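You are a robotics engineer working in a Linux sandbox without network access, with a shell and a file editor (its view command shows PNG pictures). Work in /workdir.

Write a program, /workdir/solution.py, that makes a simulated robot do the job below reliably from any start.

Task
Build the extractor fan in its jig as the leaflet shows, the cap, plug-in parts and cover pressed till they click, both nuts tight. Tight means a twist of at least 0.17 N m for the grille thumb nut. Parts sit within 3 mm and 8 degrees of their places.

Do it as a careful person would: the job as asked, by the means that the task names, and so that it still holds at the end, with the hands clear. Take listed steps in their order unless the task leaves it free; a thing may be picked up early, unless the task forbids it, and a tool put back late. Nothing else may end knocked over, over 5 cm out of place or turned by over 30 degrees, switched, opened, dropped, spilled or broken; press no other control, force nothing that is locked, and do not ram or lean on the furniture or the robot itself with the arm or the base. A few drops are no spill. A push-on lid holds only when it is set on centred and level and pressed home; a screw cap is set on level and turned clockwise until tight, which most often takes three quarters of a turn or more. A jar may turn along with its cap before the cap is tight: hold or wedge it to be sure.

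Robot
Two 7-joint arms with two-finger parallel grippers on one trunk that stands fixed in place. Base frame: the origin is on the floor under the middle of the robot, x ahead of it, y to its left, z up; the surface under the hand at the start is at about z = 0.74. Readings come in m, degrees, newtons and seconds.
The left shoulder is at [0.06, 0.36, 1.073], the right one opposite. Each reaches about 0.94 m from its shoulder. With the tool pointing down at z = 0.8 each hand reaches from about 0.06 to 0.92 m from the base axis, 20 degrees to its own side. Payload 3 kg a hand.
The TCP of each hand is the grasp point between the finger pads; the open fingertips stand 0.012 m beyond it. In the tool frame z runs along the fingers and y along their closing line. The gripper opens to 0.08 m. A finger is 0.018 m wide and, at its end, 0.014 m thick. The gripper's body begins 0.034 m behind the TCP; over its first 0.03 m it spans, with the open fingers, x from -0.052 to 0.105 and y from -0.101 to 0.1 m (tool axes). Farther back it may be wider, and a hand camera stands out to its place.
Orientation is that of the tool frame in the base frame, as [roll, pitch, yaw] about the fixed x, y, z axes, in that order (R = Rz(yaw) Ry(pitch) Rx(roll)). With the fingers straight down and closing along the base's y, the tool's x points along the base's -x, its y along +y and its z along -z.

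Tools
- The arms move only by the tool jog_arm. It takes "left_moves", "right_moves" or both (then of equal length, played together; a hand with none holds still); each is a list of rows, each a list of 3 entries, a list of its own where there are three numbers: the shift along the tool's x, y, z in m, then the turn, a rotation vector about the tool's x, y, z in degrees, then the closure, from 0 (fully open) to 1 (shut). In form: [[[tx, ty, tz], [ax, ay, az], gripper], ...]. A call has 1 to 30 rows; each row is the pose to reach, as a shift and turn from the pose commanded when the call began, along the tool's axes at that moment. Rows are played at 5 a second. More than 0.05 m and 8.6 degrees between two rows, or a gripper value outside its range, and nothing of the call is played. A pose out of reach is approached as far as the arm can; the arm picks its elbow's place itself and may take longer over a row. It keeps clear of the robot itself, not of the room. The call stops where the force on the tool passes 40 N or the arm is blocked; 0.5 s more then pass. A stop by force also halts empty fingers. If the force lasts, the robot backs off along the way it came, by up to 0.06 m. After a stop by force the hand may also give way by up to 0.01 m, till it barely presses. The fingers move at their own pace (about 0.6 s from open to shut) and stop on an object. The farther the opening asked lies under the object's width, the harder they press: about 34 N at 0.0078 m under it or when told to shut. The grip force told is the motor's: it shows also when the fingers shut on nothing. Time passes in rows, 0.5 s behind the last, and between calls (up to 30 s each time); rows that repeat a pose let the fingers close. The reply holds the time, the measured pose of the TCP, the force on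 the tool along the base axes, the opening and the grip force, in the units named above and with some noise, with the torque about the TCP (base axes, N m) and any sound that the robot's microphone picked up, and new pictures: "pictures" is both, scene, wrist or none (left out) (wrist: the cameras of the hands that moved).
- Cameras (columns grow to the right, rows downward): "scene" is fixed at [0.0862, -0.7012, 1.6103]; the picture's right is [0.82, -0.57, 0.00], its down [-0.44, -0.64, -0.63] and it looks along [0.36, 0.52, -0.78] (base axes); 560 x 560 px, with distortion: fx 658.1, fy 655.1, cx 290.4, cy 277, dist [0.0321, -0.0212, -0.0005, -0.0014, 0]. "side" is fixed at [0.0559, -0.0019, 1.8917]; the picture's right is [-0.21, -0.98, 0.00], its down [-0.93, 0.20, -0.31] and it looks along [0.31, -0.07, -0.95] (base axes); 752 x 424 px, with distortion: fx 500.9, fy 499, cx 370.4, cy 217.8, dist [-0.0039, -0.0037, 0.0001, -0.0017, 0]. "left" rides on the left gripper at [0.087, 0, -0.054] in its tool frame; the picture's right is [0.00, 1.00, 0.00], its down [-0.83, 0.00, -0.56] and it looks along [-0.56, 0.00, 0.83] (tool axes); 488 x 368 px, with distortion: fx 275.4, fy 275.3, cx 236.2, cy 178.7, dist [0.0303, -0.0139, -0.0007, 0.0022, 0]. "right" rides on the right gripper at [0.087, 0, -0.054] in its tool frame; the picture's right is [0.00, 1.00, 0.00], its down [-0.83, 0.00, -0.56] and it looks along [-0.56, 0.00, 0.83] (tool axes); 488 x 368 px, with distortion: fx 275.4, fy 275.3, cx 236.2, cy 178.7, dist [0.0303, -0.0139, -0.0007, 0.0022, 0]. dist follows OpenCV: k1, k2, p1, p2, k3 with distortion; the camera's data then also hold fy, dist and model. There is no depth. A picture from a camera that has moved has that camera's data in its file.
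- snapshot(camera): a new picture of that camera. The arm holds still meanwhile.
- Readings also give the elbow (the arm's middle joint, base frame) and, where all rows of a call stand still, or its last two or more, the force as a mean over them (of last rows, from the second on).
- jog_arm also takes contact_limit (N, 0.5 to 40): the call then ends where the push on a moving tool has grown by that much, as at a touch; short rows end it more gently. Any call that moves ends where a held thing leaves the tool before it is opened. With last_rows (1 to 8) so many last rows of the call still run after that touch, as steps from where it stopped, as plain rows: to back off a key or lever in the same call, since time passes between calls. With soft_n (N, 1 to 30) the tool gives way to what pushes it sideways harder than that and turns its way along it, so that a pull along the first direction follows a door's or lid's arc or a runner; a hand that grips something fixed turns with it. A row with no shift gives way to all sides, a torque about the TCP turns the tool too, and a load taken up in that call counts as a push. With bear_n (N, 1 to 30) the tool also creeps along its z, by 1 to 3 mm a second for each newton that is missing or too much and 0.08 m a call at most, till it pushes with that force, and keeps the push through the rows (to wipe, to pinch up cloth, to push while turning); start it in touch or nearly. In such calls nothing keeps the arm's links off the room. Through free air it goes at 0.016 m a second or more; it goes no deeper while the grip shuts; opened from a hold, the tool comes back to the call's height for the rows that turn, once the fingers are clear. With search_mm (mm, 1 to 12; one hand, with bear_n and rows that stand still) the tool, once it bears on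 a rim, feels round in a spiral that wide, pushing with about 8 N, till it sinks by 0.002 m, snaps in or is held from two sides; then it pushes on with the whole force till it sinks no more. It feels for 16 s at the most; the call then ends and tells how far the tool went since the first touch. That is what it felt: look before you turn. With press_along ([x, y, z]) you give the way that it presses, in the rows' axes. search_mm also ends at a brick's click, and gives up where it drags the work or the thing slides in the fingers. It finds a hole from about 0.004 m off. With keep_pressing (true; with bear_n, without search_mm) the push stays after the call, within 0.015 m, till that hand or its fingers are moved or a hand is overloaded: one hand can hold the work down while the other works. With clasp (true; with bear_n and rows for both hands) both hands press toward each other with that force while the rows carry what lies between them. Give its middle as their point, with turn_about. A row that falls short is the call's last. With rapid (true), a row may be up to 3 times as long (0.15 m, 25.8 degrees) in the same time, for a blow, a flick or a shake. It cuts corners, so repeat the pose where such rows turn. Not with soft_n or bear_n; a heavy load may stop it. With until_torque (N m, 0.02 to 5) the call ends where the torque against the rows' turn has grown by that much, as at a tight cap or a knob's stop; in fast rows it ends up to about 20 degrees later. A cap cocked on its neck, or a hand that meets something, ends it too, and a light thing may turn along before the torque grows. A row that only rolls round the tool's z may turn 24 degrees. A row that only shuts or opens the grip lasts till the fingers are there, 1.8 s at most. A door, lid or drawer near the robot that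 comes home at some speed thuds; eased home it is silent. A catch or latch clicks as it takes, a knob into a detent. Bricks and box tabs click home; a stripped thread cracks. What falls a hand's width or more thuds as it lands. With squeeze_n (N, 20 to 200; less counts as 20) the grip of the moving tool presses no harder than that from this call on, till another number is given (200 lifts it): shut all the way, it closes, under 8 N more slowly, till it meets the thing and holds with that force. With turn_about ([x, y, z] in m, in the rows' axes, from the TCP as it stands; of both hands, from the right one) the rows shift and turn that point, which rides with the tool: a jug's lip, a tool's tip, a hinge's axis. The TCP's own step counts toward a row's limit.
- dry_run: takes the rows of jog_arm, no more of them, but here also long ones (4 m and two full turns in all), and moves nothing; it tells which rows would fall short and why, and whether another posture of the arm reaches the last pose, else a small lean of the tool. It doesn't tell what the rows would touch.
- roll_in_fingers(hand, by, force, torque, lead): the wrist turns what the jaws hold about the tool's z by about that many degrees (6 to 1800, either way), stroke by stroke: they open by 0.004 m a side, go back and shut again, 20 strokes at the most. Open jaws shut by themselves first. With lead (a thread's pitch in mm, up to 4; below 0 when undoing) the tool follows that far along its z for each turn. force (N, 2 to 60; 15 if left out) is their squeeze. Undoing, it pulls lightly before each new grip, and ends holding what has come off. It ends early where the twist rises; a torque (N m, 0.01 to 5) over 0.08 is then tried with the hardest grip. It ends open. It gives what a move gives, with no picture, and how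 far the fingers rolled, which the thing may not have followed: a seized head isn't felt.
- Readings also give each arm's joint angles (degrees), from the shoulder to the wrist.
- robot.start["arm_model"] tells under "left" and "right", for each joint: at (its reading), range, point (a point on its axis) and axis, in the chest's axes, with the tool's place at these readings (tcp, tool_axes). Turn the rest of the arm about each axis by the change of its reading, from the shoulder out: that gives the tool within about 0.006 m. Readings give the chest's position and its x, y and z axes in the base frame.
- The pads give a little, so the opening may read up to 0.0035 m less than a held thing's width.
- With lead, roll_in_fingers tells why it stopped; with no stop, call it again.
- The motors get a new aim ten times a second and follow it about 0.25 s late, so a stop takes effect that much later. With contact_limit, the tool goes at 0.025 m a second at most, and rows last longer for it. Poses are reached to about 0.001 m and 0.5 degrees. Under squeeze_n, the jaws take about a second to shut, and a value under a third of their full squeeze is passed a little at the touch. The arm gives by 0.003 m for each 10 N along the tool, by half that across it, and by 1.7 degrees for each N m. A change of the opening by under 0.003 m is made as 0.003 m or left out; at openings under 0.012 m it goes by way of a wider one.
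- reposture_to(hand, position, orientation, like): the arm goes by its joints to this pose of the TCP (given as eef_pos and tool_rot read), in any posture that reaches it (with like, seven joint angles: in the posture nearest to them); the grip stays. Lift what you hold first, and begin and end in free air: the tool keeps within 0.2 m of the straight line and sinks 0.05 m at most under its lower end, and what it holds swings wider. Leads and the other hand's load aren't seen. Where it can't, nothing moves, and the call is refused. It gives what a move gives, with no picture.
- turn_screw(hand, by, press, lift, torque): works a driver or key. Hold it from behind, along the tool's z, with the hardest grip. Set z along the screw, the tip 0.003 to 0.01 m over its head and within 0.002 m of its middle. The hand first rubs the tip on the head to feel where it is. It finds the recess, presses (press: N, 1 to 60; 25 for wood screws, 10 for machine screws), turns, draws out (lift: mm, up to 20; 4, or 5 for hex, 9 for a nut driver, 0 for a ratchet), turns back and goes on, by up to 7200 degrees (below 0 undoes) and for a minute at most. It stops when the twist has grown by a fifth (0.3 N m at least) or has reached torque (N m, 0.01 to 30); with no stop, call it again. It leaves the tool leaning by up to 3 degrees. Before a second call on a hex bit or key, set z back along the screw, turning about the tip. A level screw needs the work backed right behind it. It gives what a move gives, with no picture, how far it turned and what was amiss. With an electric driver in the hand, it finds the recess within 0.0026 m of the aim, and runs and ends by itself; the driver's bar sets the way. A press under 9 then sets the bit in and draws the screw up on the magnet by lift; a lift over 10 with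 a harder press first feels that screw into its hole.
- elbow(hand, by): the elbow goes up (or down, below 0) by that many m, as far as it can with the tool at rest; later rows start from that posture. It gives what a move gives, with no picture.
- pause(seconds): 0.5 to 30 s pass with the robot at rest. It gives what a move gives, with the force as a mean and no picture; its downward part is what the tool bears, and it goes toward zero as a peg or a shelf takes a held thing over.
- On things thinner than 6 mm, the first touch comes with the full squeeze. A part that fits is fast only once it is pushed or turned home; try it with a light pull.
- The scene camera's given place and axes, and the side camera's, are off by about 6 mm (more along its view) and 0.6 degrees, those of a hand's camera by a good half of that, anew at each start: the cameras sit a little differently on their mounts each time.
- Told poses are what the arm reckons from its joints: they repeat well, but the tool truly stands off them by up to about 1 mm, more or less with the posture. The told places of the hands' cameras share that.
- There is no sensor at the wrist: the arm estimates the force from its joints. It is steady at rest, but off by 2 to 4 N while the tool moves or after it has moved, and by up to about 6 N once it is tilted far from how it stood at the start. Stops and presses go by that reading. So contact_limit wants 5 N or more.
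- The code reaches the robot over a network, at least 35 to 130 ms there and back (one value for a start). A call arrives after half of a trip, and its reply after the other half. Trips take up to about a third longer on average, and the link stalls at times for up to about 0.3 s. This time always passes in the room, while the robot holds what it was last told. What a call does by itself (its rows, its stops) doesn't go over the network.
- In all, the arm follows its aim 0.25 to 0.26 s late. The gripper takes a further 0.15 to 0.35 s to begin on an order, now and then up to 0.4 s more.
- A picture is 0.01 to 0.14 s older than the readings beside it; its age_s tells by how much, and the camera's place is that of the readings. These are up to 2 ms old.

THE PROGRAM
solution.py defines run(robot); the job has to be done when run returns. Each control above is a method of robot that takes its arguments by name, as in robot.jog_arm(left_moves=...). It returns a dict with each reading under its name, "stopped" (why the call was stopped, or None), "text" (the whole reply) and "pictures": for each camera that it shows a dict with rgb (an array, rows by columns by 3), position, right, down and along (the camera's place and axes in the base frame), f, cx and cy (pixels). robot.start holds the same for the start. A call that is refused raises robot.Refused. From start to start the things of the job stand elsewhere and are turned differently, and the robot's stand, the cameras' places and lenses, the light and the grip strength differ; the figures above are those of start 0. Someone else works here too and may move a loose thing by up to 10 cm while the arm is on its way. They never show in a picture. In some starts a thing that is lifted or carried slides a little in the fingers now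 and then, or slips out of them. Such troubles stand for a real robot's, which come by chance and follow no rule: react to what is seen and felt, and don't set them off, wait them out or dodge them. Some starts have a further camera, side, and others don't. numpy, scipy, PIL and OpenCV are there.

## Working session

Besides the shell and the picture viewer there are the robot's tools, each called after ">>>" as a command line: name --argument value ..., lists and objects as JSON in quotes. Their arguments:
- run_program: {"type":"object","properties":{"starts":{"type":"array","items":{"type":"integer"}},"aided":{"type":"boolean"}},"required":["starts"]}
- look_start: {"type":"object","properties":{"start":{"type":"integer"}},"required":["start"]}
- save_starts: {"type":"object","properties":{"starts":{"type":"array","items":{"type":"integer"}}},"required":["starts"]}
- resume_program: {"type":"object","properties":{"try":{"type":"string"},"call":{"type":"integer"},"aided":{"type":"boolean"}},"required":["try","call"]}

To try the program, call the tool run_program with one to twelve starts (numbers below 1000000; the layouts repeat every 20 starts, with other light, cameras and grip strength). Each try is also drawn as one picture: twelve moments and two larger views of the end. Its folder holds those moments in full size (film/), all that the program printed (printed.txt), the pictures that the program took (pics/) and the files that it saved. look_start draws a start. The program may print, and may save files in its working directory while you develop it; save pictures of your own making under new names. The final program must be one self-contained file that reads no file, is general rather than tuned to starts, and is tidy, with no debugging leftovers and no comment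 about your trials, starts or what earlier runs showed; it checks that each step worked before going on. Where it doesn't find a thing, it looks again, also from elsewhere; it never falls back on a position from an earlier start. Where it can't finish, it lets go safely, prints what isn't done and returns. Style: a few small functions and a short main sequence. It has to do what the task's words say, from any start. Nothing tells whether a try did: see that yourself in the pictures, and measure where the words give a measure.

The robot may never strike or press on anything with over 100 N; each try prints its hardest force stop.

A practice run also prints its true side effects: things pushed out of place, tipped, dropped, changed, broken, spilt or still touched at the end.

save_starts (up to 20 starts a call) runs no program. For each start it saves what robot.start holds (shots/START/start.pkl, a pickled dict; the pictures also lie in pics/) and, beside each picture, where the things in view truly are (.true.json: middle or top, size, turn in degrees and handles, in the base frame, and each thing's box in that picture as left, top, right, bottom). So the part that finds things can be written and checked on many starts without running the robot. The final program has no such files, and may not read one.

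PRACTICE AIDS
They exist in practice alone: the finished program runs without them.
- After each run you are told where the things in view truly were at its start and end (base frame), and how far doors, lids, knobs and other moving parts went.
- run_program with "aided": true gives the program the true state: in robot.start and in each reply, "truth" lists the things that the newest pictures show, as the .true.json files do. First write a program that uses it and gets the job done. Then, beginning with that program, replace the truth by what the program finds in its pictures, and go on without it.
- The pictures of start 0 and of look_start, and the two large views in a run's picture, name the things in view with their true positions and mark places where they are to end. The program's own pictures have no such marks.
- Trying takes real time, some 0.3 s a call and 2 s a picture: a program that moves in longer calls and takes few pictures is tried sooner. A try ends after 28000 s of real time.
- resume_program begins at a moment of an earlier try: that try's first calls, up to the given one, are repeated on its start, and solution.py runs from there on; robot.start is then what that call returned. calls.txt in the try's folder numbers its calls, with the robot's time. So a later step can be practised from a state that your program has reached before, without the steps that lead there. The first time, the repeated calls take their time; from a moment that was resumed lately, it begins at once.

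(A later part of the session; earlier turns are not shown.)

View /workdir/dev/v/a.png

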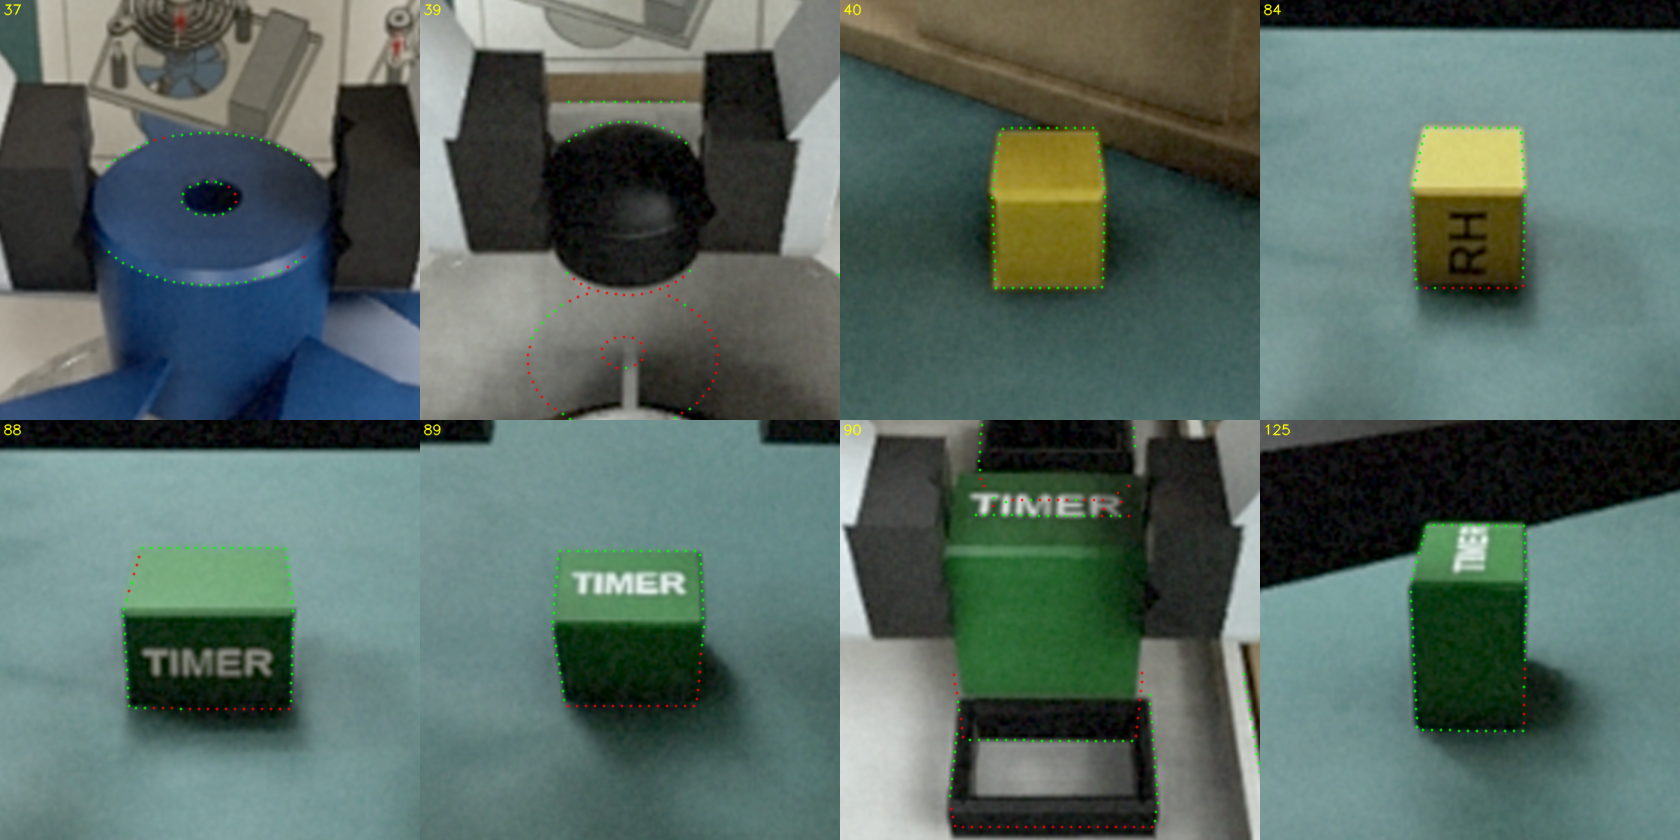

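```bash
cd /workdir && ls . src dev runs && cat build.sh && wc -l src/* && cat src/a_geometry.py src/b_models.py src/c_vision.py
```

```text
.:
build.sh
dev
pics
runs
shots
solution.py
src
start0

dev:
aid.py
base.py
cam.py
d1.py
d2.py
d3.py
d3b.py
d4.py
d5.py
d6.py
e1.py
e10.py
e11.py
e12.py
e2.py
e3.py
e4.py
e5.py
e6.py
e7.py
e8.py
e9.py
fit.py
g1.py
g2.py
lib.py
mont.py
s1.py
s2.py
show.py
truth.py
v
wrap.py
x1.py

runs:
002_start9
003_start0
004_start0
005_start0
006_start0
006_start6
006_start8
007_start0
008_start0
009_start0
010_start0
011_start0
012_start0
013_start0
014_start0
015_start21
015_start24
016_start0
016_start21
016_start22
016_start23
016_start24
016_start25
016_start26
016_start27
016_start28
016_start29
017_start10
017_start11
017_start12
017_start13
017_start14
017_start15
017_start16
017_start17
017_start18
017_start19
018_start20
019_start20
020_start20
021_start20
022_start20

src:
a_geometry.py
b_models.py
c_vision.py
d_search.py
e_arm.py
f_room.py
g_looking.py
h_handling.py
i_fitting.py
#!/bin/sh
cd /workdir
if [ "$1" = dev ]; then cat src/[a-y]_*.py dev/wrap.py $2 > solution.py; else cat src/[a-y]_*.py > solution.py; fi
python -c "import ast;ast.parse(open('solution.py').read())" && wc -l solution.py
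   99 src/a_geometry.py
  118 src/b_models.py
  166 src/c_vision.py
  142 src/d_search.py
  131 src/e_arm.py
  103 src/f_room.py
  104 src/g_looking.py
  133 src/h_handling.py
  115 src/i_fitting.py
 1111 total
"""Builds the extractor fan in its jig, in the order of the leaflet.

The hand cameras find the housing and the parts by fitting the outlines of simple models to
their pictures. The hands move over a height map of what was found, and each part is measured
in the fingers, set in, pressed or screwed home and then gauged.
"""
from collections import namedtuple
from dataclasses import dataclass
from itertools import product

import cv2
import numpy as np
from numpy.linalg import inv, norm
from scipy.optimize import linear_sum_assignment, minimize
from scipy.spatial.transform import Rotation

MM = 0.001
TABLE = 0.74


class Setback(Exception):
    """A step went wrong in a way that looking again and retrying may mend."""


class Stuck(Exception):
    """The job cannot go on."""


# ---------------------------------------------------------------- poses and shapes

def pose(position=(0, 0, 0), roll=0.0, pitch=0.0, yaw=0.0):
    T = np.eye(4)
    T[:3, :3] = Rotation.from_euler("xyz", [roll, pitch, yaw], degrees=True).as_matrix()
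    T[:3, 3] = position
    return T


def shift(x=0.0, y=0.0, z=0.0):
    return pose((x, y, z))


def tool(position=(0, 0, 0), yaw=0.0, pitch=0.0):
    """A hand that points down, with its camera looking toward yaw. Pitch raises the camera."""
    return pose(position, 0, pitch + 180, yaw)


def nudged(T, x):
    """T shifted by x[:3] and turned about its origin by x[3:] (degrees), in the outer axes."""
    T = T.copy()
    T[:3, :3] = Rotation.from_rotvec(x[3:6], degrees=True).as_matrix() @ T[:3, :3]
    T[:3, 3] += x[:3]
    return T


def carry(T, points):
    return np.asarray(points) @ T[:3, :3].T + T[:3, 3]


def heading(v):
    return np.degrees(np.arctan2(v[1], v[0]))


def yaw_of(T):
    """The yaw of a hand's pose."""
    return heading(T[:, 1]) - 90


def pitch_of(T):
    return np.degrees(np.arcsin(T[2, 0]))


def rotation_vector(T):
    return Rotation.from_matrix(T[:3, :3]).as_rotvec(degrees=True)


def wrap(angle, period=360):
    return (angle + period / 2) % period - period / 2


def cylinder(r, *heights, x=0, y=0):
    """Corner points in metres, from sizes in millimetres; one height gives a flat disc."""
    a = np.linspace(0, 2 * np.pi, 24 if r < 15 else 60, endpoint=False)
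    return MM * np.array([(x + r * c, y + r * s, z) for z in heights for c, s in zip(np.cos(a), np.sin(a))])


def box(a, b, *heights, x=0, y=0):
    return MM * np.array([(x + i * a / 2, y + j * b / 2, z) for z in heights for i in (-1, 1) for j in (-1, 1)])


def lattice(x0, x1, y0, y1, *heights):
    """Points that fill rectangles at those heights, 8 mm apart at most."""
    xs, ys = (np.linspace(a, b, int(abs(b - a) / 8) + 2) for a, b in ((x0, x1), (y0, y1)))
    return MM * np.array(list(product(xs, ys, heights)))


# A convex piece of a model. Its outline is lighter or darker inside than outside (tone), or just
# differs, or is not looked for. It hides the outlines of pieces on its own or a lower layer.
Shape = namedtuple("Shape", "points tone layer")
LIGHT, DARK, DIFFERS, UNSEEN = 1, -1, 0, None


# ---------------------------------------------------------------- the fan, the leaflet and the hand

@dataclass(eq=False)
class Kind:
    """A kind of part, modelled as fitted, with its foot at the origin. Lengths are in millimetres."""
    name: str
    shapes: list
    tint: tuple          # log red and blue over green, and log brightness over the table's
    seats: list          # its foot's places in the housing's frame
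    entry: float         # how far over its seat it may first touch
    grip: tuple          # the TCP's height over its foot, and its width there
    push: float          # newtons with which it is pressed home
    clicks: bool = False
    bore: float = 0      # the fingertips straddle so much when they press on its top
    period: float = 0    # the turn in degrees after which it is the same again; 0 if round
    spins: tuple = (0, 180)  # yaws of the hand over the seat that leave the fingers room
    lettered: bool = False

    @property
    def points(self):
        return np.concatenate([np.zeros((1, 3)), *(shape.points for shape in self.shapes)])

    @property
    def size(self):
        return np.ptp(self.points, axis=0)


def place(x, y, z, yaw=0):
    return pose(MM * np.array([x, y, z]), yaw=yaw)


def plug_in(name, depth, width, tint, x):
    return Kind(name, [Shape(box(depth - 0.2, width - 0.2, 0, 23.8), DIFFERS, 0)], tint, [place(x, -69, 0)], 6.5,
                (24, width), 30, clicks=True, period=90 if depth == width else 180, lettered=True)


# The housing's frame lies in the middle of its plate, with the row of sockets along x at -y.
PLATE = 73 * MM
STUDS = [(49, -24), (-49, 74)]
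HOUSING = [Shape(box(144, 200, 3, 6.7), LIGHT, 0),
           Shape(cylinder(47.85, 0, y=25), DARK, 1),
           Shape(cylinder(12.3, 0, 9.3, x=14.1, y=-69), DARK, 1),
           *[Shape(box(a + 6.6, b + 6.6, 0, 6.5, x=x, y=-69), DARK, 1) for a, b, x in ((16, 24, -45), (16, 16, -16), (14, 26, 45.1))],
           *[Shape(cylinder(3, 0, 50, x=x, y=y), DIFFERS, 2) for x, y in STUDS]]
STUD_TIPS = [Shape(cylinder(3, 38, 50, x=x, y=y), DIFFERS, 0) for x, y in STUDS]
JIG = [Shape(points, UNSEEN, -1) for points in (box(180, 238, -73, -63), box(170, 92, -73, 7), box(102, 228, -73, 7), box(146, 202, -73, 7))]
LEAFLET = [Shape(box(16, 420, 0, 22 * (k + 1), x=16 * k + 8), UNSEEN, 0) for k in range(12)]

MOTOR = Kind("motor", [Shape(cylinder(19.8, 1, 35.5), DIFFERS, 0), Shape(cylinder(20.1, 36), DIFFERS, 1), Shape(cylinder(3, 36, 70), DIFFERS, 2)],
             (0.03, -0.12, -0.25), [place(0, 25, -51)], 17, (60, 6), 12)
IMPELLER = Kind("impeller", [Shape(cylinder(43, 2, 15), UNSEEN, 0), Shape(cylinder(14.8, 24.6), DIFFERS, 1), Shape(cylinder(3.3, 25.2), DARK, 2)],
                (-0.6, 0.48, -0.5), [place(0, 25, -15.5)], 34.5, (29.5, 28), 30, bore=9)
CAP = Kind("shaft cap", [Shape(np.r_[cylinder(9.6, 0), cylinder(9.9, 9.3), cylinder(8.4, 12.3), cylinder(5, 14)], DARK, 0)],
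           (-0.04, -0.18, -1.7), [place(0, 25, 10)], 9, (15, 19), 30, clicks=True)
SENSOR = plug_in("damp sensor", 16, 16, (0.14, -1.15, 0.6), -16)
TIMER = plug_in("timer module", 16, 24, (-0.7, -0.76, 0), -45)
TERMINAL = plug_in("terminal block", 14, 26, (0.72, -0.76, 0.1), 45.1)
CAPACITOR = Kind("capacitor", [Shape(cylinder(8.7, 0, 26.3), DIFFERS, 0), Shape(cylinder(7, 27), LIGHT, 1)],
                 (0.08, 0.14, -0.45), [place(14.1, -69, 0)], 9.3, (27, 17), 30)
COVER = Kind("wiring cover", [Shape(box(119.5, 39.6, 0, 32), DIFFERS, 0), Shape(box(119.5, 39.6, 32), DIFFERS, 1)],
             (0, -0.07, 0.2), [place(0, -69, 0)], 27, (27, 40), 30, clicks=True, period=180)
SPACER = Kind("spacer", [Shape(cylinder(7.7, 0, 30), DARK, 0)],
              (-0.08, -0.15, -1.9), [place(x, y, 0) for x, y in STUDS], 50, (33, 14.5), 8, bore=8, spins=(90, -90))
GRILLE = Kind("grille", [Shape(cylinder(55, 0, 4.7), LIGHT, 0), Shape(cylinder(17, 17.2), DIFFERS, 1),
                         *[Shape(cylinder(8.9, 0, 4.7, x=x), LIGHT, 0) for x in (69.3, -69.3)],
                         *[Shape(cylinder(3.6, 4.7, x=x), DARK, 1) for x in (69.3, -69.3)]],
              (0.07, -0.11, 0.55), [place(0, 25, 30, yaw=-45)], 20, (19.5, 33), 8, period=180, spins=(0, 180, 30, -30, 150, 210))
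NUT = Kind("thumb nut", [Shape(np.r_[cylinder(6, 0), cylinder(12.1, 4.5, 13)], DIFFERS, 0), Shape(cylinder(12.2, 13.4), DIFFERS, 1),
                         Shape(cylinder(3.4, 14), DARK, 2)],
           (0.04, -0.15, 0.35), [place(x, y, 35) for x, y in STUDS], 15, (15.5, 24), 6, bore=9, spins=(90, -90))
KINDS = [MOTOR, IMPELLER, CAP, SENSOR, TIMER, TERMINAL, CAPACITOR, COVER, SPACER, GRILLE, NUT]


def fingers(width):
    """What the fingers hide from their camera, in the tool's frame."""
    half = width / MM / 2
    return [Shape(points, UNSEEN, 0) for s in (1, -1) for points in (
        box(19, 16, -9, 12.5, y=s * (half + 7.5)), np.r_[box(19, 10, -5, y=s * (half + 11)), box(24, 22, -26, -45, y=s * (half + 17))])]


LENS = MM * np.array([87, 0, -54])
GRIPPER = np.concatenate([lattice(-20, 20, -101, 101, -35), lattice(-26, 26, -101, 101, -55), lattice(-32, 32, -101, 101, -80, -115),
                          lattice(-53, -30, -16, 16, -49, -67, -85), lattice(75, 101, -13, 13, -51), lattice(25, 114, -13, 13, -74, -95),
                          cylinder(50, -115), cylinder(65, -160, -200, -240, -280), cylinder(30, -115, -160, y=62)])


def hand_points(width):
    """The bulk of the hand at that opening, in the tool's frame."""
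    half = width / MM / 2
    finger = np.r_[lattice(-9, 9, half, half + 14, 12, -8), lattice(-11, 11, half + 8, half + 26, -25)]
    return np.r_[GRIPPER, finger, finger * [1, -1, 1]]


@dataclass(eq=False)
class Thing:
    kind: Kind
    pose: np.ndarray

    @property
    def body(self):
        return self.pose, self.kind.shapes

    @property
    def middle(self):
        return carry(self.pose, [0, 0, self.kind.size[2] / 2])

    @property
    def upright(self):
        return self.pose[2, 2] > 0.9


def resting(kind, turn, spot, table):
    """A thing, turned as given, that rests on the table with its middle over the spot."""
    thing = Thing(kind, turn.copy())
    thing.pose[:3, 3] += [*(spot[:2] - thing.middle[:2]), table - carry(thing.pose, kind.points)[:, 2].min()]
    return thing


# ---------------------------------------------------------------- pictures

class View:
    """A picture from a hand camera, with the hand's pose at that moment."""

    def __init__(self, picture, arm):
        self.arm, self.tool, self.fingers = arm, arm.pose, fingers(arm.width)
        self.told = shift(*picture["position"])
        self.told[:3, :3] = Rotation.from_matrix(np.c_[picture["right"], picture["down"], picture["along"]]).as_matrix()
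        self.focal = np.array([picture["f"], picture.get("fy", picture["f"])])
        self.centre = np.array([picture["cx"], picture["cy"]])
        self.distortion = picture.get("dist", [0] * 5)
        self.image = cv2.GaussianBlur(picture["rgb"].astype("f4"), (0, 0), 0.7)
        self.size = np.array(self.image.shape[1::-1])

    @property
    def camera(self):
        return self.told @ self.arm.mount

    def project(self, local):
        """Pixels of points given in the camera's own frame."""
        x, y = np.moveaxis(local[..., :2] / np.maximum(local[..., 2:], 0.01), -1, 0)
        k1, k2, p1, p2, k3 = self.distortion
        r = np.minimum(x * x + y * y, 1.5)
        gain = 1 + r * (k1 + r * (k2 + r * k3)) + 2 * (p1 * np.clip(y, -1, 1) + p2 * np.clip(x, -1, 1))
        return self.centre + self.focal * np.stack([x * gain + p2 * r, y * gain + p1 * r], -1)

    def pixels(self, points):
        return self.project(carry(inv(self.camera), points))

    def mask(self, T, shapes, corner=(0, 0), size=None):
        """The pixels that the shapes cover, in the whole picture or in a window of it."""
        mask = np.zeros((self.size if size is None else size)[::-1], "u1")
        for shape in shapes:
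            outline = np.clip(self.pixels(carry(T, shape.points)) - corner, -9999, 9999)
            cv2.fillConvexPoly(mask, cv2.convexHull(np.int32(outline * 16)), 1, shift=4)
        return mask > 0

    def sample(self, image, points):
        """Values of an image of this view at a grid of places; NaN outside the picture."""
        at = self.pixels(points).astype("f4")
        return cv2.remap(image, at[..., 0], at[..., 1], cv2.INTER_LINEAR, borderValue=(np.nan,) * 4)

    def features(self):
        """Per pixel: how surely it isn't teal table, its log red and blue tint, its log brightness."""
        r, g, b = np.moveaxis(self.image, 2, 0)
        teal = (g - r > 0.15 * g + 3) & (np.abs(b - 0.88 * g) < 0.15 * g)
        red, blue, green = (np.median(v[teal]) for v in (r / (g + 1), b / (g + 1), g))
        around = cv2.medianBlur(g.astype("u1"), 31)
        sign = np.max([r - g * (1 + red) / 2 + 3, np.abs(b - g * blue) - 0.14 * g - 3, np.minimum(0.45 * around, 0.33 * green) - g], 0)
        low, high = cv2.erode(sign, np.ones((5, 5))), cv2.dilate(sign, np.ones((5, 5)))
        sign -= (low < 0) * np.maximum(0.4 * high + 0.6 * low, 0)  # puts a blurred edge back in its place
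        solid = np.clip(0.5 + sign / (4 + 0.08 * g), 0, 1)
        out = np.dstack([solid, np.log((r + 4) / (g + 4)), np.log((b + 4) / (g + 4)), np.log((g + 4) / green)])
        out[self.mask(self.tool, self.fingers)] = np.nan
        return out.astype("f4")


def outline_marks(view, bodies):
    """Points along the visible outlines of bodies, each a (pose in the camera's frame, shapes).

    A row holds the body's number, the point in the body's frame, the outward normal in the
    picture and the tone. A later body hides an earlier one.
    """
    pieces = []
    for number, (T, shapes) in enumerate(bodies):
        for shape in shapes:
            local = carry(T, shape.points)
            depth = np.maximum(local[:, 2], 0.01)
            flat = local[:, :2] / depth[:, None] * view.focal
            hull = cv2.convexHull(flat.astype("f4"), returnPoints=False)[:, 0]
            sides = np.roll(flat[hull], -1, 0) - flat[hull]
            lengths = norm(sides, axis=1) + 1e-9
            normals = sides[:, ::-1] * [1, -1] / lengths[:, None]
            pieces.append(((number, shape.layer), shape, hull, flat[hull], sides, lengths, normals, depth))
    rows = [np.zeros((0, 7))]
    for piece in pieces:
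        rank, shape, hull, corners, sides, lengths, normals, depth = piece
        if shape.tone is UNSEEN:
            continue
        run = np.r_[0, np.cumsum(lengths)]
        along = np.arange(1.5, run[-1], max(3.0, run[-1] / 400))
        side = np.searchsorted(run, along) - 1
        t = (along - run[side]) / lengths[side]
        at = corners[side] + t[:, None] * sides[side]
        shown = (np.abs(at + view.centre - view.size / 2) < view.size / 2 - 8).all(1)
        for other in pieces:
            if other is not piece and other[0] >= rank:
                shown &= (at @ other[6].T - (other[3] * other[6]).sum(1)).max(1) > 2
        a, b = hull[side], np.roll(hull, -1)[side]
        t = (t * depth[a] / (t * depth[a] + (1 - t) * depth[b]))[:, None]
        points = shape.points[a] * (1 - t) + shape.points[b] * t
        rows.append(np.c_[np.full(len(t), rank[0]), points, normals[side], np.full(len(t), shape.tone)][shown])
    return np.concatenate(rows)


def mark_pixels(view, bodies, marks):
    T = np.array([T for T, _ in bodies])[marks[:, 0].astype(int)]
    return view.project(np.einsum("nij,nj->ni", T[:, :3, :3], marks[:, 1:4]) + T[:, :3, 3])


def nearest_edges(view, at, marks, reach):
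    """For each mark, the pixel of the best edge within reach along its normal, and a weight."""
    if not len(marks):
        return at, np.zeros(0)
    normals, tone = marks[:, 4:6], marks[:, 6:]
    steps = np.arange(-reach - 1, reach + 1.1, 0.5)
    profile = 0
    for k in (-1, 0, 1):
        line = (at + k * normals[:, ::-1] * [1, -1])[:, None] + steps[:, None] * normals[:, None]
        profile += cv2.remap(view.image, line.astype("f4"), None, cv2.INTER_CUBIC, borderMode=cv2.BORDER_REPLICATE) / 3
    drop = profile[:, :-2] - profile[:, 2:]
    drop = np.where(tone == DIFFERS, np.sqrt((drop ** 2).mean(2)), tone * drop[..., 1:].mean(2))
    before, here, after, steps = drop[:, :-2], drop[:, 1:-1], drop[:, 2:], steps[2:-2]
    peaks = here * ((here >= before) & (here > after))
    best = np.arange(len(at)), np.argmax(peaks * np.exp(-0.5 * (steps / reach) ** 2), 1)
    bend = np.minimum(before[best] - 2 * here[best] + after[best], -1e-6)
    offset = steps[best[1]] + np.clip(0.25 * (before[best] - after[best]) / bend, -0.25, 0.25)
    return at + offset[:, None] * normals, np.clip((peaks[best] - 1.5) / 5, 0, 1)


def fit_outlines(scenes, spread, reaches=(8, 5, 3, 2, 2)):
    """Finds the x, near zero within its spread, at which scenes(x) lie best on the pictures' edges.

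    scenes(x) gives (view, bodies) pairs. Returns x and each body's share of outline on an edge.
    """
    spread = np.array(spread, float)
    free = np.diag(spread)[spread > 0]
    x = np.zeros(len(spread))
    for reach in reaches:
        found = []
        for view, bodies in scenes(x):
            marks = outline_marks(view, bodies)
            found.append((marks, *nearest_edges(view, mark_pixels(view, bodies, marks), marks, reach)))

        def misses(x):
            return np.concatenate([((mark_pixels(view, bodies, marks) - edges) * marks[:, 4:6]).sum(1)
                                   for (view, bodies), (marks, edges, _) in zip(scenes(x), found)])

        strength, miss = np.concatenate([f[2] for f in found]), misses(x)
        slope = np.stack([(misses(x + 0.01 * f) - miss) / 0.01 for f in free], 1)
        step = np.zeros(len(free))
        for scale in np.geomspace(reach, max(0.5, reach / 5), 8):
            weighted = slope.T * strength / (1 + ((miss + slope @ step) / scale) ** 2) ** 2
            step = -np.linalg.solve(weighted @ slope + np.eye(len(free)), weighted @ miss + x[spread > 0] / spread[spread > 0])
        x += step @ free
    hit = (np.abs(misses(x)) < 1.2) & (strength > 0.2)
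    owner = np.concatenate([f[0][:, 0] for f in found])
    return x, [hit[owner == k].sum() / max(10, (owner == k).sum()) for k in range(len(bodies))]


def best_fit(scenes, spread, starts, body, reaches=(5, 3, 2, 2)):
    """The best of the outline fits from several starts, judged by one body. Earlier starts win close calls."""
    fits = []
    for k, start in enumerate(starts):
        x, hits = fit_outlines(lambda x: scenes(start + x), spread, reaches)
        fits.append((hits[body] - 0.03 * k, start + x, hits[body]))
    return max(fits, key=lambda fit: fit[0])[1:]


def seen_from(view, bodies, mount=np.zeros(6)):
    """The scene of a view: the bodies, given in the base frame, and the fingers before them."""
    back = inv(view.camera @ nudged(np.eye(4), mount))
    return view, [(back @ T, shapes) for T, shapes in [*bodies, (view.tool, view.fingers)]]
```

```bash
cd /workdir && cat src/d_search.py src/e_arm.py src/f_room.py
```

```text
# ---------------------------------------------------------------- finding things

CELL = 2 * MM
GRID = np.stack(np.meshgrid(np.arange(0, 1.3, CELL), np.arange(-0.9, 0.9, CELL)), -1)


def cells(points):
    """Column and row in the maps of the table."""
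    return (np.asarray(points)[..., :2] - GRID[0, 0]) / CELL


def paint(canvas, points, value):
    cv2.fillConvexPoly(canvas, cv2.convexHull(np.int32(cells(points) * 16)), value, shift=4)
    return canvas


def grown(image, radius):
    return cv2.dilate(image, cv2.getStructuringElement(cv2.MORPH_ELLIPSE, (2 * round(radius) + 1,) * 2))


def level_maps(views, images, height):
    """The images as they show the level at that height, from above."""
    points = np.dstack([GRID, np.full(GRID.shape[:2], height)])
    return np.array([view.sample(image, points) for view, image in zip(views, images)])


def spot_housing(views):
    """The rough pose of the housing, by matching its pattern of light and dark from above."""
    maps = level_maps(views, [view.features()[..., 3] for view in views], TABLE + PLATE)
    light = np.nansum(np.clip(maps, -1, 1), 0) / np.maximum(np.isfinite(maps).sum(0), 1)
    light = cv2.resize(light.astype("f4"), None, fx=0.5, fy=0.5, interpolation=cv2.INTER_AREA)
    matches = []
    for yaw in range(0, 360, 4):
        pattern = np.zeros((140, 140), "f4")
        for shape in HOUSING[:-2]:
            paint(pattern, carry(pose([*GRID[0, 0] + 69.5 * CELL, 0], yaw=yaw), shape.points), max(shape.tone, 0))
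        pattern = cv2.resize(pattern, (70, 70), interpolation=cv2.INTER_AREA)
        _, score, _, corner = cv2.minMaxLoc(cv2.matchTemplate(light, pattern - pattern.mean(), cv2.TM_CCORR))
        matches.append((score, yaw, corner))
    _, yaw, corner = max(matches)
    return pose([*GRID[0, 0] + (2 * np.array(corner) + 69.5) * CELL, TABLE + PLATE], yaw=yaw)


def carve(views, features, height):
    """Maps of where every view sees something at that height, and of the table's extent."""
    maps = level_maps(views, [f[..., 0] for f in features], height)
    count = np.isfinite(maps).sum(0)
    lowest = np.sort(np.nan_to_num(maps, nan=1), 0)
    solid = np.where(count > 3, (lowest[0] + lowest[1]) / 2, lowest[0]) > 0.5
    _, labels, stats, _ = cv2.connectedComponentsWithStats(cv2.erode(np.uint8(~solid), np.ones((5, 5))))
    table = paint(np.zeros(solid.shape, "u1"), GRID[labels == 1 + np.argmax(stats[1:, 4])], 1) > 0
    return solid & table & (count > 0), table


def patches(solid):
    """The places covered by each connected patch of a map, the largest first."""
    solid = cv2.morphologyEx(np.uint8(solid), cv2.MORPH_OPEN, np.ones((3, 3)))
    _, labels, stats, _ = cv2.connectedComponentsWithStats(solid)
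    return [GRID[labels == k] for k in 1 + np.argsort(-stats[1:, 4])]


def spot_leaflet(patch):
    """The leaflet's pose, from the straight front edge of its patch."""
    fronts = []
    for yaw in np.arange(-60, 60, 0.5):
        local = patch @ pose(yaw=yaw)[:2, :2]
        fronts.append((yaw, local[local[:, 0] < np.percentile(local[:, 0], 1) + 0.01]))
    yaw, front = max(fronts, key=lambda f: len(f[1]))
    return pose(yaw=yaw) @ shift(front[:, 0].min(), (front[:, 1].min() + front[:, 1].max()) / 2, TABLE)


def likeness(thing, views, features):
    """How well a thing's silhouette and tint agree with the views: about 1 at best."""
    inner, outer = [np.zeros((0, 4))], [np.zeros(0)]
    for view, feature in zip(views, features):
        at = view.pixels(carry(thing.pose, thing.kind.points))
        low, high = np.clip([at.min(0) - 8, at.max(0) + 9], 0, view.size).astype(int)
        if (high - low > 12).all():
            window = feature[low[1]:high[1], low[0]:high[0]]
            inside = view.mask(*thing.body, low, high - low)
            band = (grown(np.uint8(inside), 4) > 0) & ~inside
            inner.append(window[inside & np.isfinite(window[..., 0])])
            outer.append(window[band & np.isfinite(window[..., 0]), 0])
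    inner, outer = np.concatenate(inner), np.concatenate(outer)
    if min(inner[:, 0].sum(), len(outer)) < 20:
        return -1
    tint = np.median(inner[inner[:, 0] >= inner[:, 0].mean(), 1:], 0)
    own = np.array(thing.kind.tint, float)
    own[:2] *= np.clip(tint[:2] @ own[:2] / (own[:2] @ own[:2]), 1, 2)  # colours are deeper from near by
    return inner[:, 0].mean() - outer.mean() - norm(np.maximum(np.abs(tint - own) - [0.15, 0.15, 0.4], 0) * [1, 1, 0.3])


def settled(thing, views, features):
    """The thing shifted and turned to where it is most like the views, and that likeness."""
    def trial(x):
        yaw = x[2] if thing.kind.period or not thing.upright else 0
        return Thing(thing.kind, shift(*thing.middle + [x[0], x[1], 0]) @ pose(yaw=yaw) @ shift(*-thing.middle) @ thing.pose)

    steps = np.r_[np.diag([4 * MM, 4 * MM, 8]), np.zeros((1, 3))]
    best = minimize(lambda x: -likeness(trial(x), views, features), np.zeros(3), method="Nelder-Mead",
                    options={"initial_simplex": steps, "maxfev": 50})
    return trial(best.x), -best.fun


def attitudes(kind):
    """The ways in which a part of this kind can rest, the most usual first."""
    if kind.lettered:
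        return [pose(pitch=90), pose()]
    return [pose()] if kind in (IMPELLER, GRILLE, COVER) else [pose(), pose(pitch=90)]


def best_guess(kind, attitude, spot, table, views, features):
    """The likeliest thing of that kind and attitude near the spot, and its likeness."""
    turns = range(0, 180, 15) if kind.period else [0] if attitude[2, 2] > 0.5 else range(0, 360, 20)
    rated = [(likeness(thing, views, features), thing) for thing in (resting(kind, pose(yaw=yaw) @ attitude, spot, table) for yaw in turns)]
    score, thing = max(rated, key=lambda r: r[0])
    return settled(thing, views, features) if score > 0.15 else (thing, score)


def name_parts(found, wanted, views, features, table):
    """Matches the patches to the wanted kinds. Returns the parts and the patches left over."""
    things, scores = {}, np.zeros((len(found), len(wanted)))
    for (k, patch), kind in product(enumerate(found), set(wanted)):
        columns = [other is kind for other in wanted]
        for rank, attitude in enumerate(attitudes(kind)):
            if 0.2 < len(patch) * CELL ** 2 / np.prod(np.ptp(carry(attitude, kind.points), axis=0)[:2]) < 2.5:
                thing, score = best_guess(kind, attitude, patch.mean(0), table, views, features)
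                score -= 0.3 + 0.05 * rank
                if score > scores[k, columns].max():
                    things[k, kind], scores[k, columns] = thing, score
    pairs = {k: wanted[n] for k, n in zip(*linear_sum_assignment(-scores ** 2)) if scores[k, n]}
    return [things[pair] for pair in pairs.items()], [patch for k, patch in enumerate(found) if k not in pairs]


def lettering(view, thing):
    """The contrast of the writing on a thing's top face: about zero where there is none."""
    a, b, height = thing.kind.size
    x, y = np.meshgrid(np.linspace(-0.3, 0.3, 24) * a, np.linspace(-0.33, 0.33, 24) * b)
    face = np.log(view.sample(view.image, carry(thing.pose, np.dstack([x, y, 0 * x + height]))).mean(2) + 10)
    return (face - face.mean(0) - face.mean(1, keepdims=True) + face.mean()).std()


# ---------------------------------------------------------------- the arms

class Arm:
    def __init__(self, robot, side):
        self.robot, self.side, self.reply = robot, side, robot.start
        self.sign = 1 if side == "left" else -1
        self.shoulder = np.add(robot.start["chest position"], robot.start["arm_model"][side]["point"][1])
        self.home = tool((0.45, 0.54 * self.sign, TABLE + 0.36))
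        self.mount = np.eye(4)  # corrects the told pose of its camera
        self.aim, self.opening = self.pose, self.width  # as last commanded
        self.held = None  # a Thing, posed in the tool's frame
        self.clicked = False

    @property
    def pose(self):
        return pose(self.reply[f"{self.side}_eef_pos"], *self.reply[f"{self.side}_tool_rot"])

    @property
    def width(self):
        return self.reply[f"{self.side}_width"]

    @property
    def points(self):
        load = [carry(self.held.pose, self.held.kind.points)] if self.held else []
        return np.concatenate([hand_points(max(self.width, self.opening)), *load])

    def twist(self, T, near=0):
        """About how far the last joint stands from the middle of its range at that pose."""
        return near + wrap(yaw_of(T) - heading(T[:3, 3] - self.shoulder) + 45 * self.sign - near)

    def ease(self, T):
        """1 if the pose is well within the arm's reach and the wrist's range, under 0 if outside."""
        span = carry(inv(T), self.shoulder) + [0, 0, 0.207]
        reach = np.hypot(span[2], norm(span[:2]) - 0.088)
        return min(1, (0.712 - reach) / 0.07, (reach - 0.13) / 0.15, (155 - abs(self.twist(T))) / 35)

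    def path(self, goal, step=0.045, turn=8):
        """Poses on the way to the goal. They swing round the shoulder and keep the wrist in its range."""
        a, b = self.aim[:3, 3] - self.shoulder, goal[:3, 3] - self.shoulder
        swing, spin = heading(b) - heading(a), wrap(yaw_of(goal) - yaw_of(self.aim))
        if abs(spin) > 15 or abs(swing) > 5:
            spin = swing + self.twist(goal) - self.twist(self.aim, self.sign * (self.reply[f"{self.side}_joint angles"][6] + 45))
        lean = rotation_vector(pose(yaw=-spin) @ goal @ inv(self.aim))
        outward = carry(pose(yaw=-swing), b) - a
        length = np.hypot(norm(outward), np.radians(swing) * max(norm(a[:2]), norm(b[:2])))
        count = int(max(length / step, (abs(spin) + norm(lean)) / turn)) + 1
        poses = []
        for t in np.arange(1, count + 1) / count:
            poses.append(pose(yaw=t * spin) @ nudged(self.aim, np.r_[0, 0, 0, t * lean]))
            poses[-1][:3, 3] = self.shoulder + carry(pose(yaw=t * swing), a + t * outward)
        return poses

    def rows(self, poses):
        closure = float(np.clip(1 - self.opening / 0.08, 0, 1))
        steps = [inv(self.aim) @ T for T in poses]
        return {f"{self.side}_moves": [[T[:3, 3].round(6).tolist(), rotation_vector(T).round(4).tolist(), closure] for T in steps]}

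    def reaches(self, goal):
        """Asks the robot whether the hand gets to a point over the goal and down to it."""
        reply = self.robot.dry_run(**self.rows([*self.path(shift(z=0.08) @ goal, 0.15, 40), goal]))
        return "every row is in reach" in reply["text"]

    def take_in(self, reply):
        """Keeps a reply's readings. True if its call ran to the end."""
        self.reply = reply
        self.clicked |= any(line.startswith("heard") and "snap" in line for line in reply["text"].splitlines())
        if "now the measured one" in reply["text"]:
            self.aim = self.pose
        if self.held and (self.width < 0.5 * min(self.held.kind.grip[1] * MM, *self.held.kind.size) or "left the tool" in reply["text"]):
            name, self.held = self.held.kind.name, None
            raise Setback(f"the {name} slipped out of the fingers")
        return not reply["stopped"]

    def play(self, poses, **options):
        for k in range(0, len(poses), 20):
            reply = self.robot.jog_arm(**self.rows(poses[k:k + 20]), **options)
            self.aim = poses[k:k + 20][-1]
            if not self.take_in(reply):
                return False
        return True

    def go(self, goal, step=0.045):
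        """Moves through free air. Any gap between aim and hand that has crept in is worked off."""
        if not self.play(self.path(goal, step)):
            self.aim = self.pose
            raise Setback(f"the {self.side} hand was stopped on its way")
        miss = np.r_[(self.pose - goal)[:3, 3], rotation_vector(self.pose @ inv(goal))]
        self.aim = nudged(goal, miss * (0.25 if norm(miss[:3]) < 2 * MM and norm(miss[3:]) < 1.5 else 1))
        if norm(miss[:3]) > 0.02 or norm(miss[3:]) > 6:
            raise Setback(f"the {self.side} hand fell short")

    def level_aim(self):
        """After a touch or a push, the command lies at the hand's height."""
        self.aim = shift(z=(self.pose - self.aim)[2, 3]) @ self.aim

    def feel(self, goal, step=0.004):
        """Moves slowly down to the goal. True if it touched something on the way."""
        touched = not self.play(self.path(goal, step), contact_limit=6)
        if touched:
            self.level_aim()
        return touched

    def stay(self, rows, **options):
        return self.play([self.aim] * rows, **options)

    def bear(self, force):
        """Pushes down with that force until the hand sinks no more."""
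        for _ in range(5):
            before = self.pose[2, 3]
            self.stay(8, bear_n=force)
            if before - self.pose[2, 3] < 0.5 * MM:
                break

    def ease_off(self):
        self.stay(8, bear_n=1)
        self.level_aim()

    def shove(self):
        """Pushes down slowly, up to the arm's own force stop."""
        self.ease_off()
        self.play(self.path(shift(z=-0.02) @ self.aim, 0.002))

    def set_fingers(self, opening):
        self.opening = opening
        self.stay(3)

    def view(self):
        self.stay(1, pictures="wrist")
        return View(self.reply["pictures"][self.side], self)


# ---------------------------------------------------------------- what is known of the room

MARGINS = MM * np.array([3, 6, 10, 16])

# An arm, the hand's pose at the table, its opening there and, if it is to fit a part, its pose over the seat.
Plan = namedtuple("Plan", "arm at opening then", defaults=[None])


class Room:
    def __init__(self, robot):
        self.arms = [Arm(robot, "right"), Arm(robot, "left")]
        self.housing = self.leaflet = self.extent = None
        self.loose, self.clutter = [], []
        self.fitted = []  # Things, posed in the housing's frame

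    @property
    def table(self):
        return self.housing[2, 3] - PLATE

    def fan(self, T):
        """The bodies of the fan as far as it is built, with its housing at T."""
        return [(T, HOUSING), *[(T @ thing.pose, thing.kind.shapes) for thing in self.fitted], (T, STUD_TIPS)]

    def fixtures(self):
        return [(self.housing, JIG), *self.fan(self.housing), (self.leaflet, LEAFLET)]

    def features(self, view):
        """The view's features where neither jig nor leaflet fill it."""
        features = view.features()
        for body in self.fixtures():
            features[view.mask(*body)] = np.nan
        return features

    def relief(self, without=None):
        """The height of what stands at each place of the table's map; zero where it is bare."""
        if self.leaflet is None:
            return np.full(GRID.shape[:2], TABLE + 0.27, "f4")
        bodies = self.fixtures() + [thing.body for thing in self.loose if thing is not without]
        solids = [carry(T, shape.points) for T, shapes in bodies for shape in shapes] + self.clutter
        relief = np.zeros(GRID.shape[:2], "f4")
        for points in sorted(solids, key=lambda p: p[:, 2].max()):
            paint(relief, points, points[:, 2].max())
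        return relief

    def choose(self, plans, without=None):
        """The plan that leaves the hand most room and the arm most ease, if any will do."""
        relief = self.relief(without)
        floors = np.array([np.maximum(grown(relief, margin / CELL) + margin, self.table + 0.5 * MM) for margin in MARGINS])
        rated, hands = [], {}
        for plan in plans:
            ease = min(plan.arm.ease(T) for T in (plan.at, plan.then) if T is not None)
            if ease > 0:
                if plan.opening not in hands:
                    hands[plan.opening] = hand_points(plan.opening)
                room = np.mean(overlap(floors, carry(plan.at, hands[plan.opening])) < 0)
                if room > 0:
                    rated.append((min(ease, room) + 0.1 * (ease + room) - 0.1 * norm(plan.at[:2, 2]) - 1e-4 * len(rated), plan))
        for _, plan in sorted(rated, key=lambda r: -r[0])[:25]:
            self.make_way(plan.arm)
            if all(plan.arm.reaches(T) for T in (plan.at, plan.then) if T is not None):
                return plan
        return None

    def free_spots(self, arm, count=30):
        """Places on the table with much room round them, within the arm's reach and not far from its hand."""
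        relief = self.relief()
        room = CELL * np.minimum.reduce([cv2.distanceTransform(np.uint8(free), cv2.DIST_L2, 5) + lead / CELL for free, lead in (
            (relief == 0, 0.03), (relief < self.table + 0.05, 0), (self.extent, 0.04))])[::12, ::12].ravel()
        spots = GRID[::12, ::12].reshape(-1, 2)
        far = norm(spots - arm.shoulder[:2], axis=1)
        worth = np.minimum(room, 0.13) - 0.1 * norm(spots - arm.pose[:2, 3], axis=1) - (far < 0.33) - (far > 0.66)
        return spots[np.argsort(-worth)[:count]]

    def route(self, arm, goal):
        """Takes the hand up, over all that lies between, and down to the goal."""
        floor = np.maximum(grown(self.relief(), MARGINS[-1] / CELL), TABLE) + 0.02
        start, points = arm.aim, arm.points
        height = max(T[2, 3] + overlap(floor, carry(T, points)) for T in [start, *arm.path(goal, 0.01, 5)])
        for T in (start, goal):
            corner = shift(z=max(height - T[2, 3], 0)) @ T
            if not np.allclose(corner, start):
                arm.go(corner)
        if height > goal[2, 3]:
            arm.go(goal)

    def park(self, arm):
        if norm(arm.pose[:3, 3] - arm.home[:3, 3]) > 0.03:
            self.route(arm, arm.home)

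    def make_way(self, arm):
        self.park(self.arms[arm is self.arms[0]])

    def travel(self, arm, goal):
        self.make_way(arm)
        self.route(arm, goal)


def overlap(floor, points):
    """How far the points must rise to clear a map of heights, or each of several."""
    column, row = np.clip(cells(points).round().astype(int), 0, np.array(GRID.shape[1::-1]) - 1).T
    return (floor[..., row, column] - points[:, 2]).max(-1)
```

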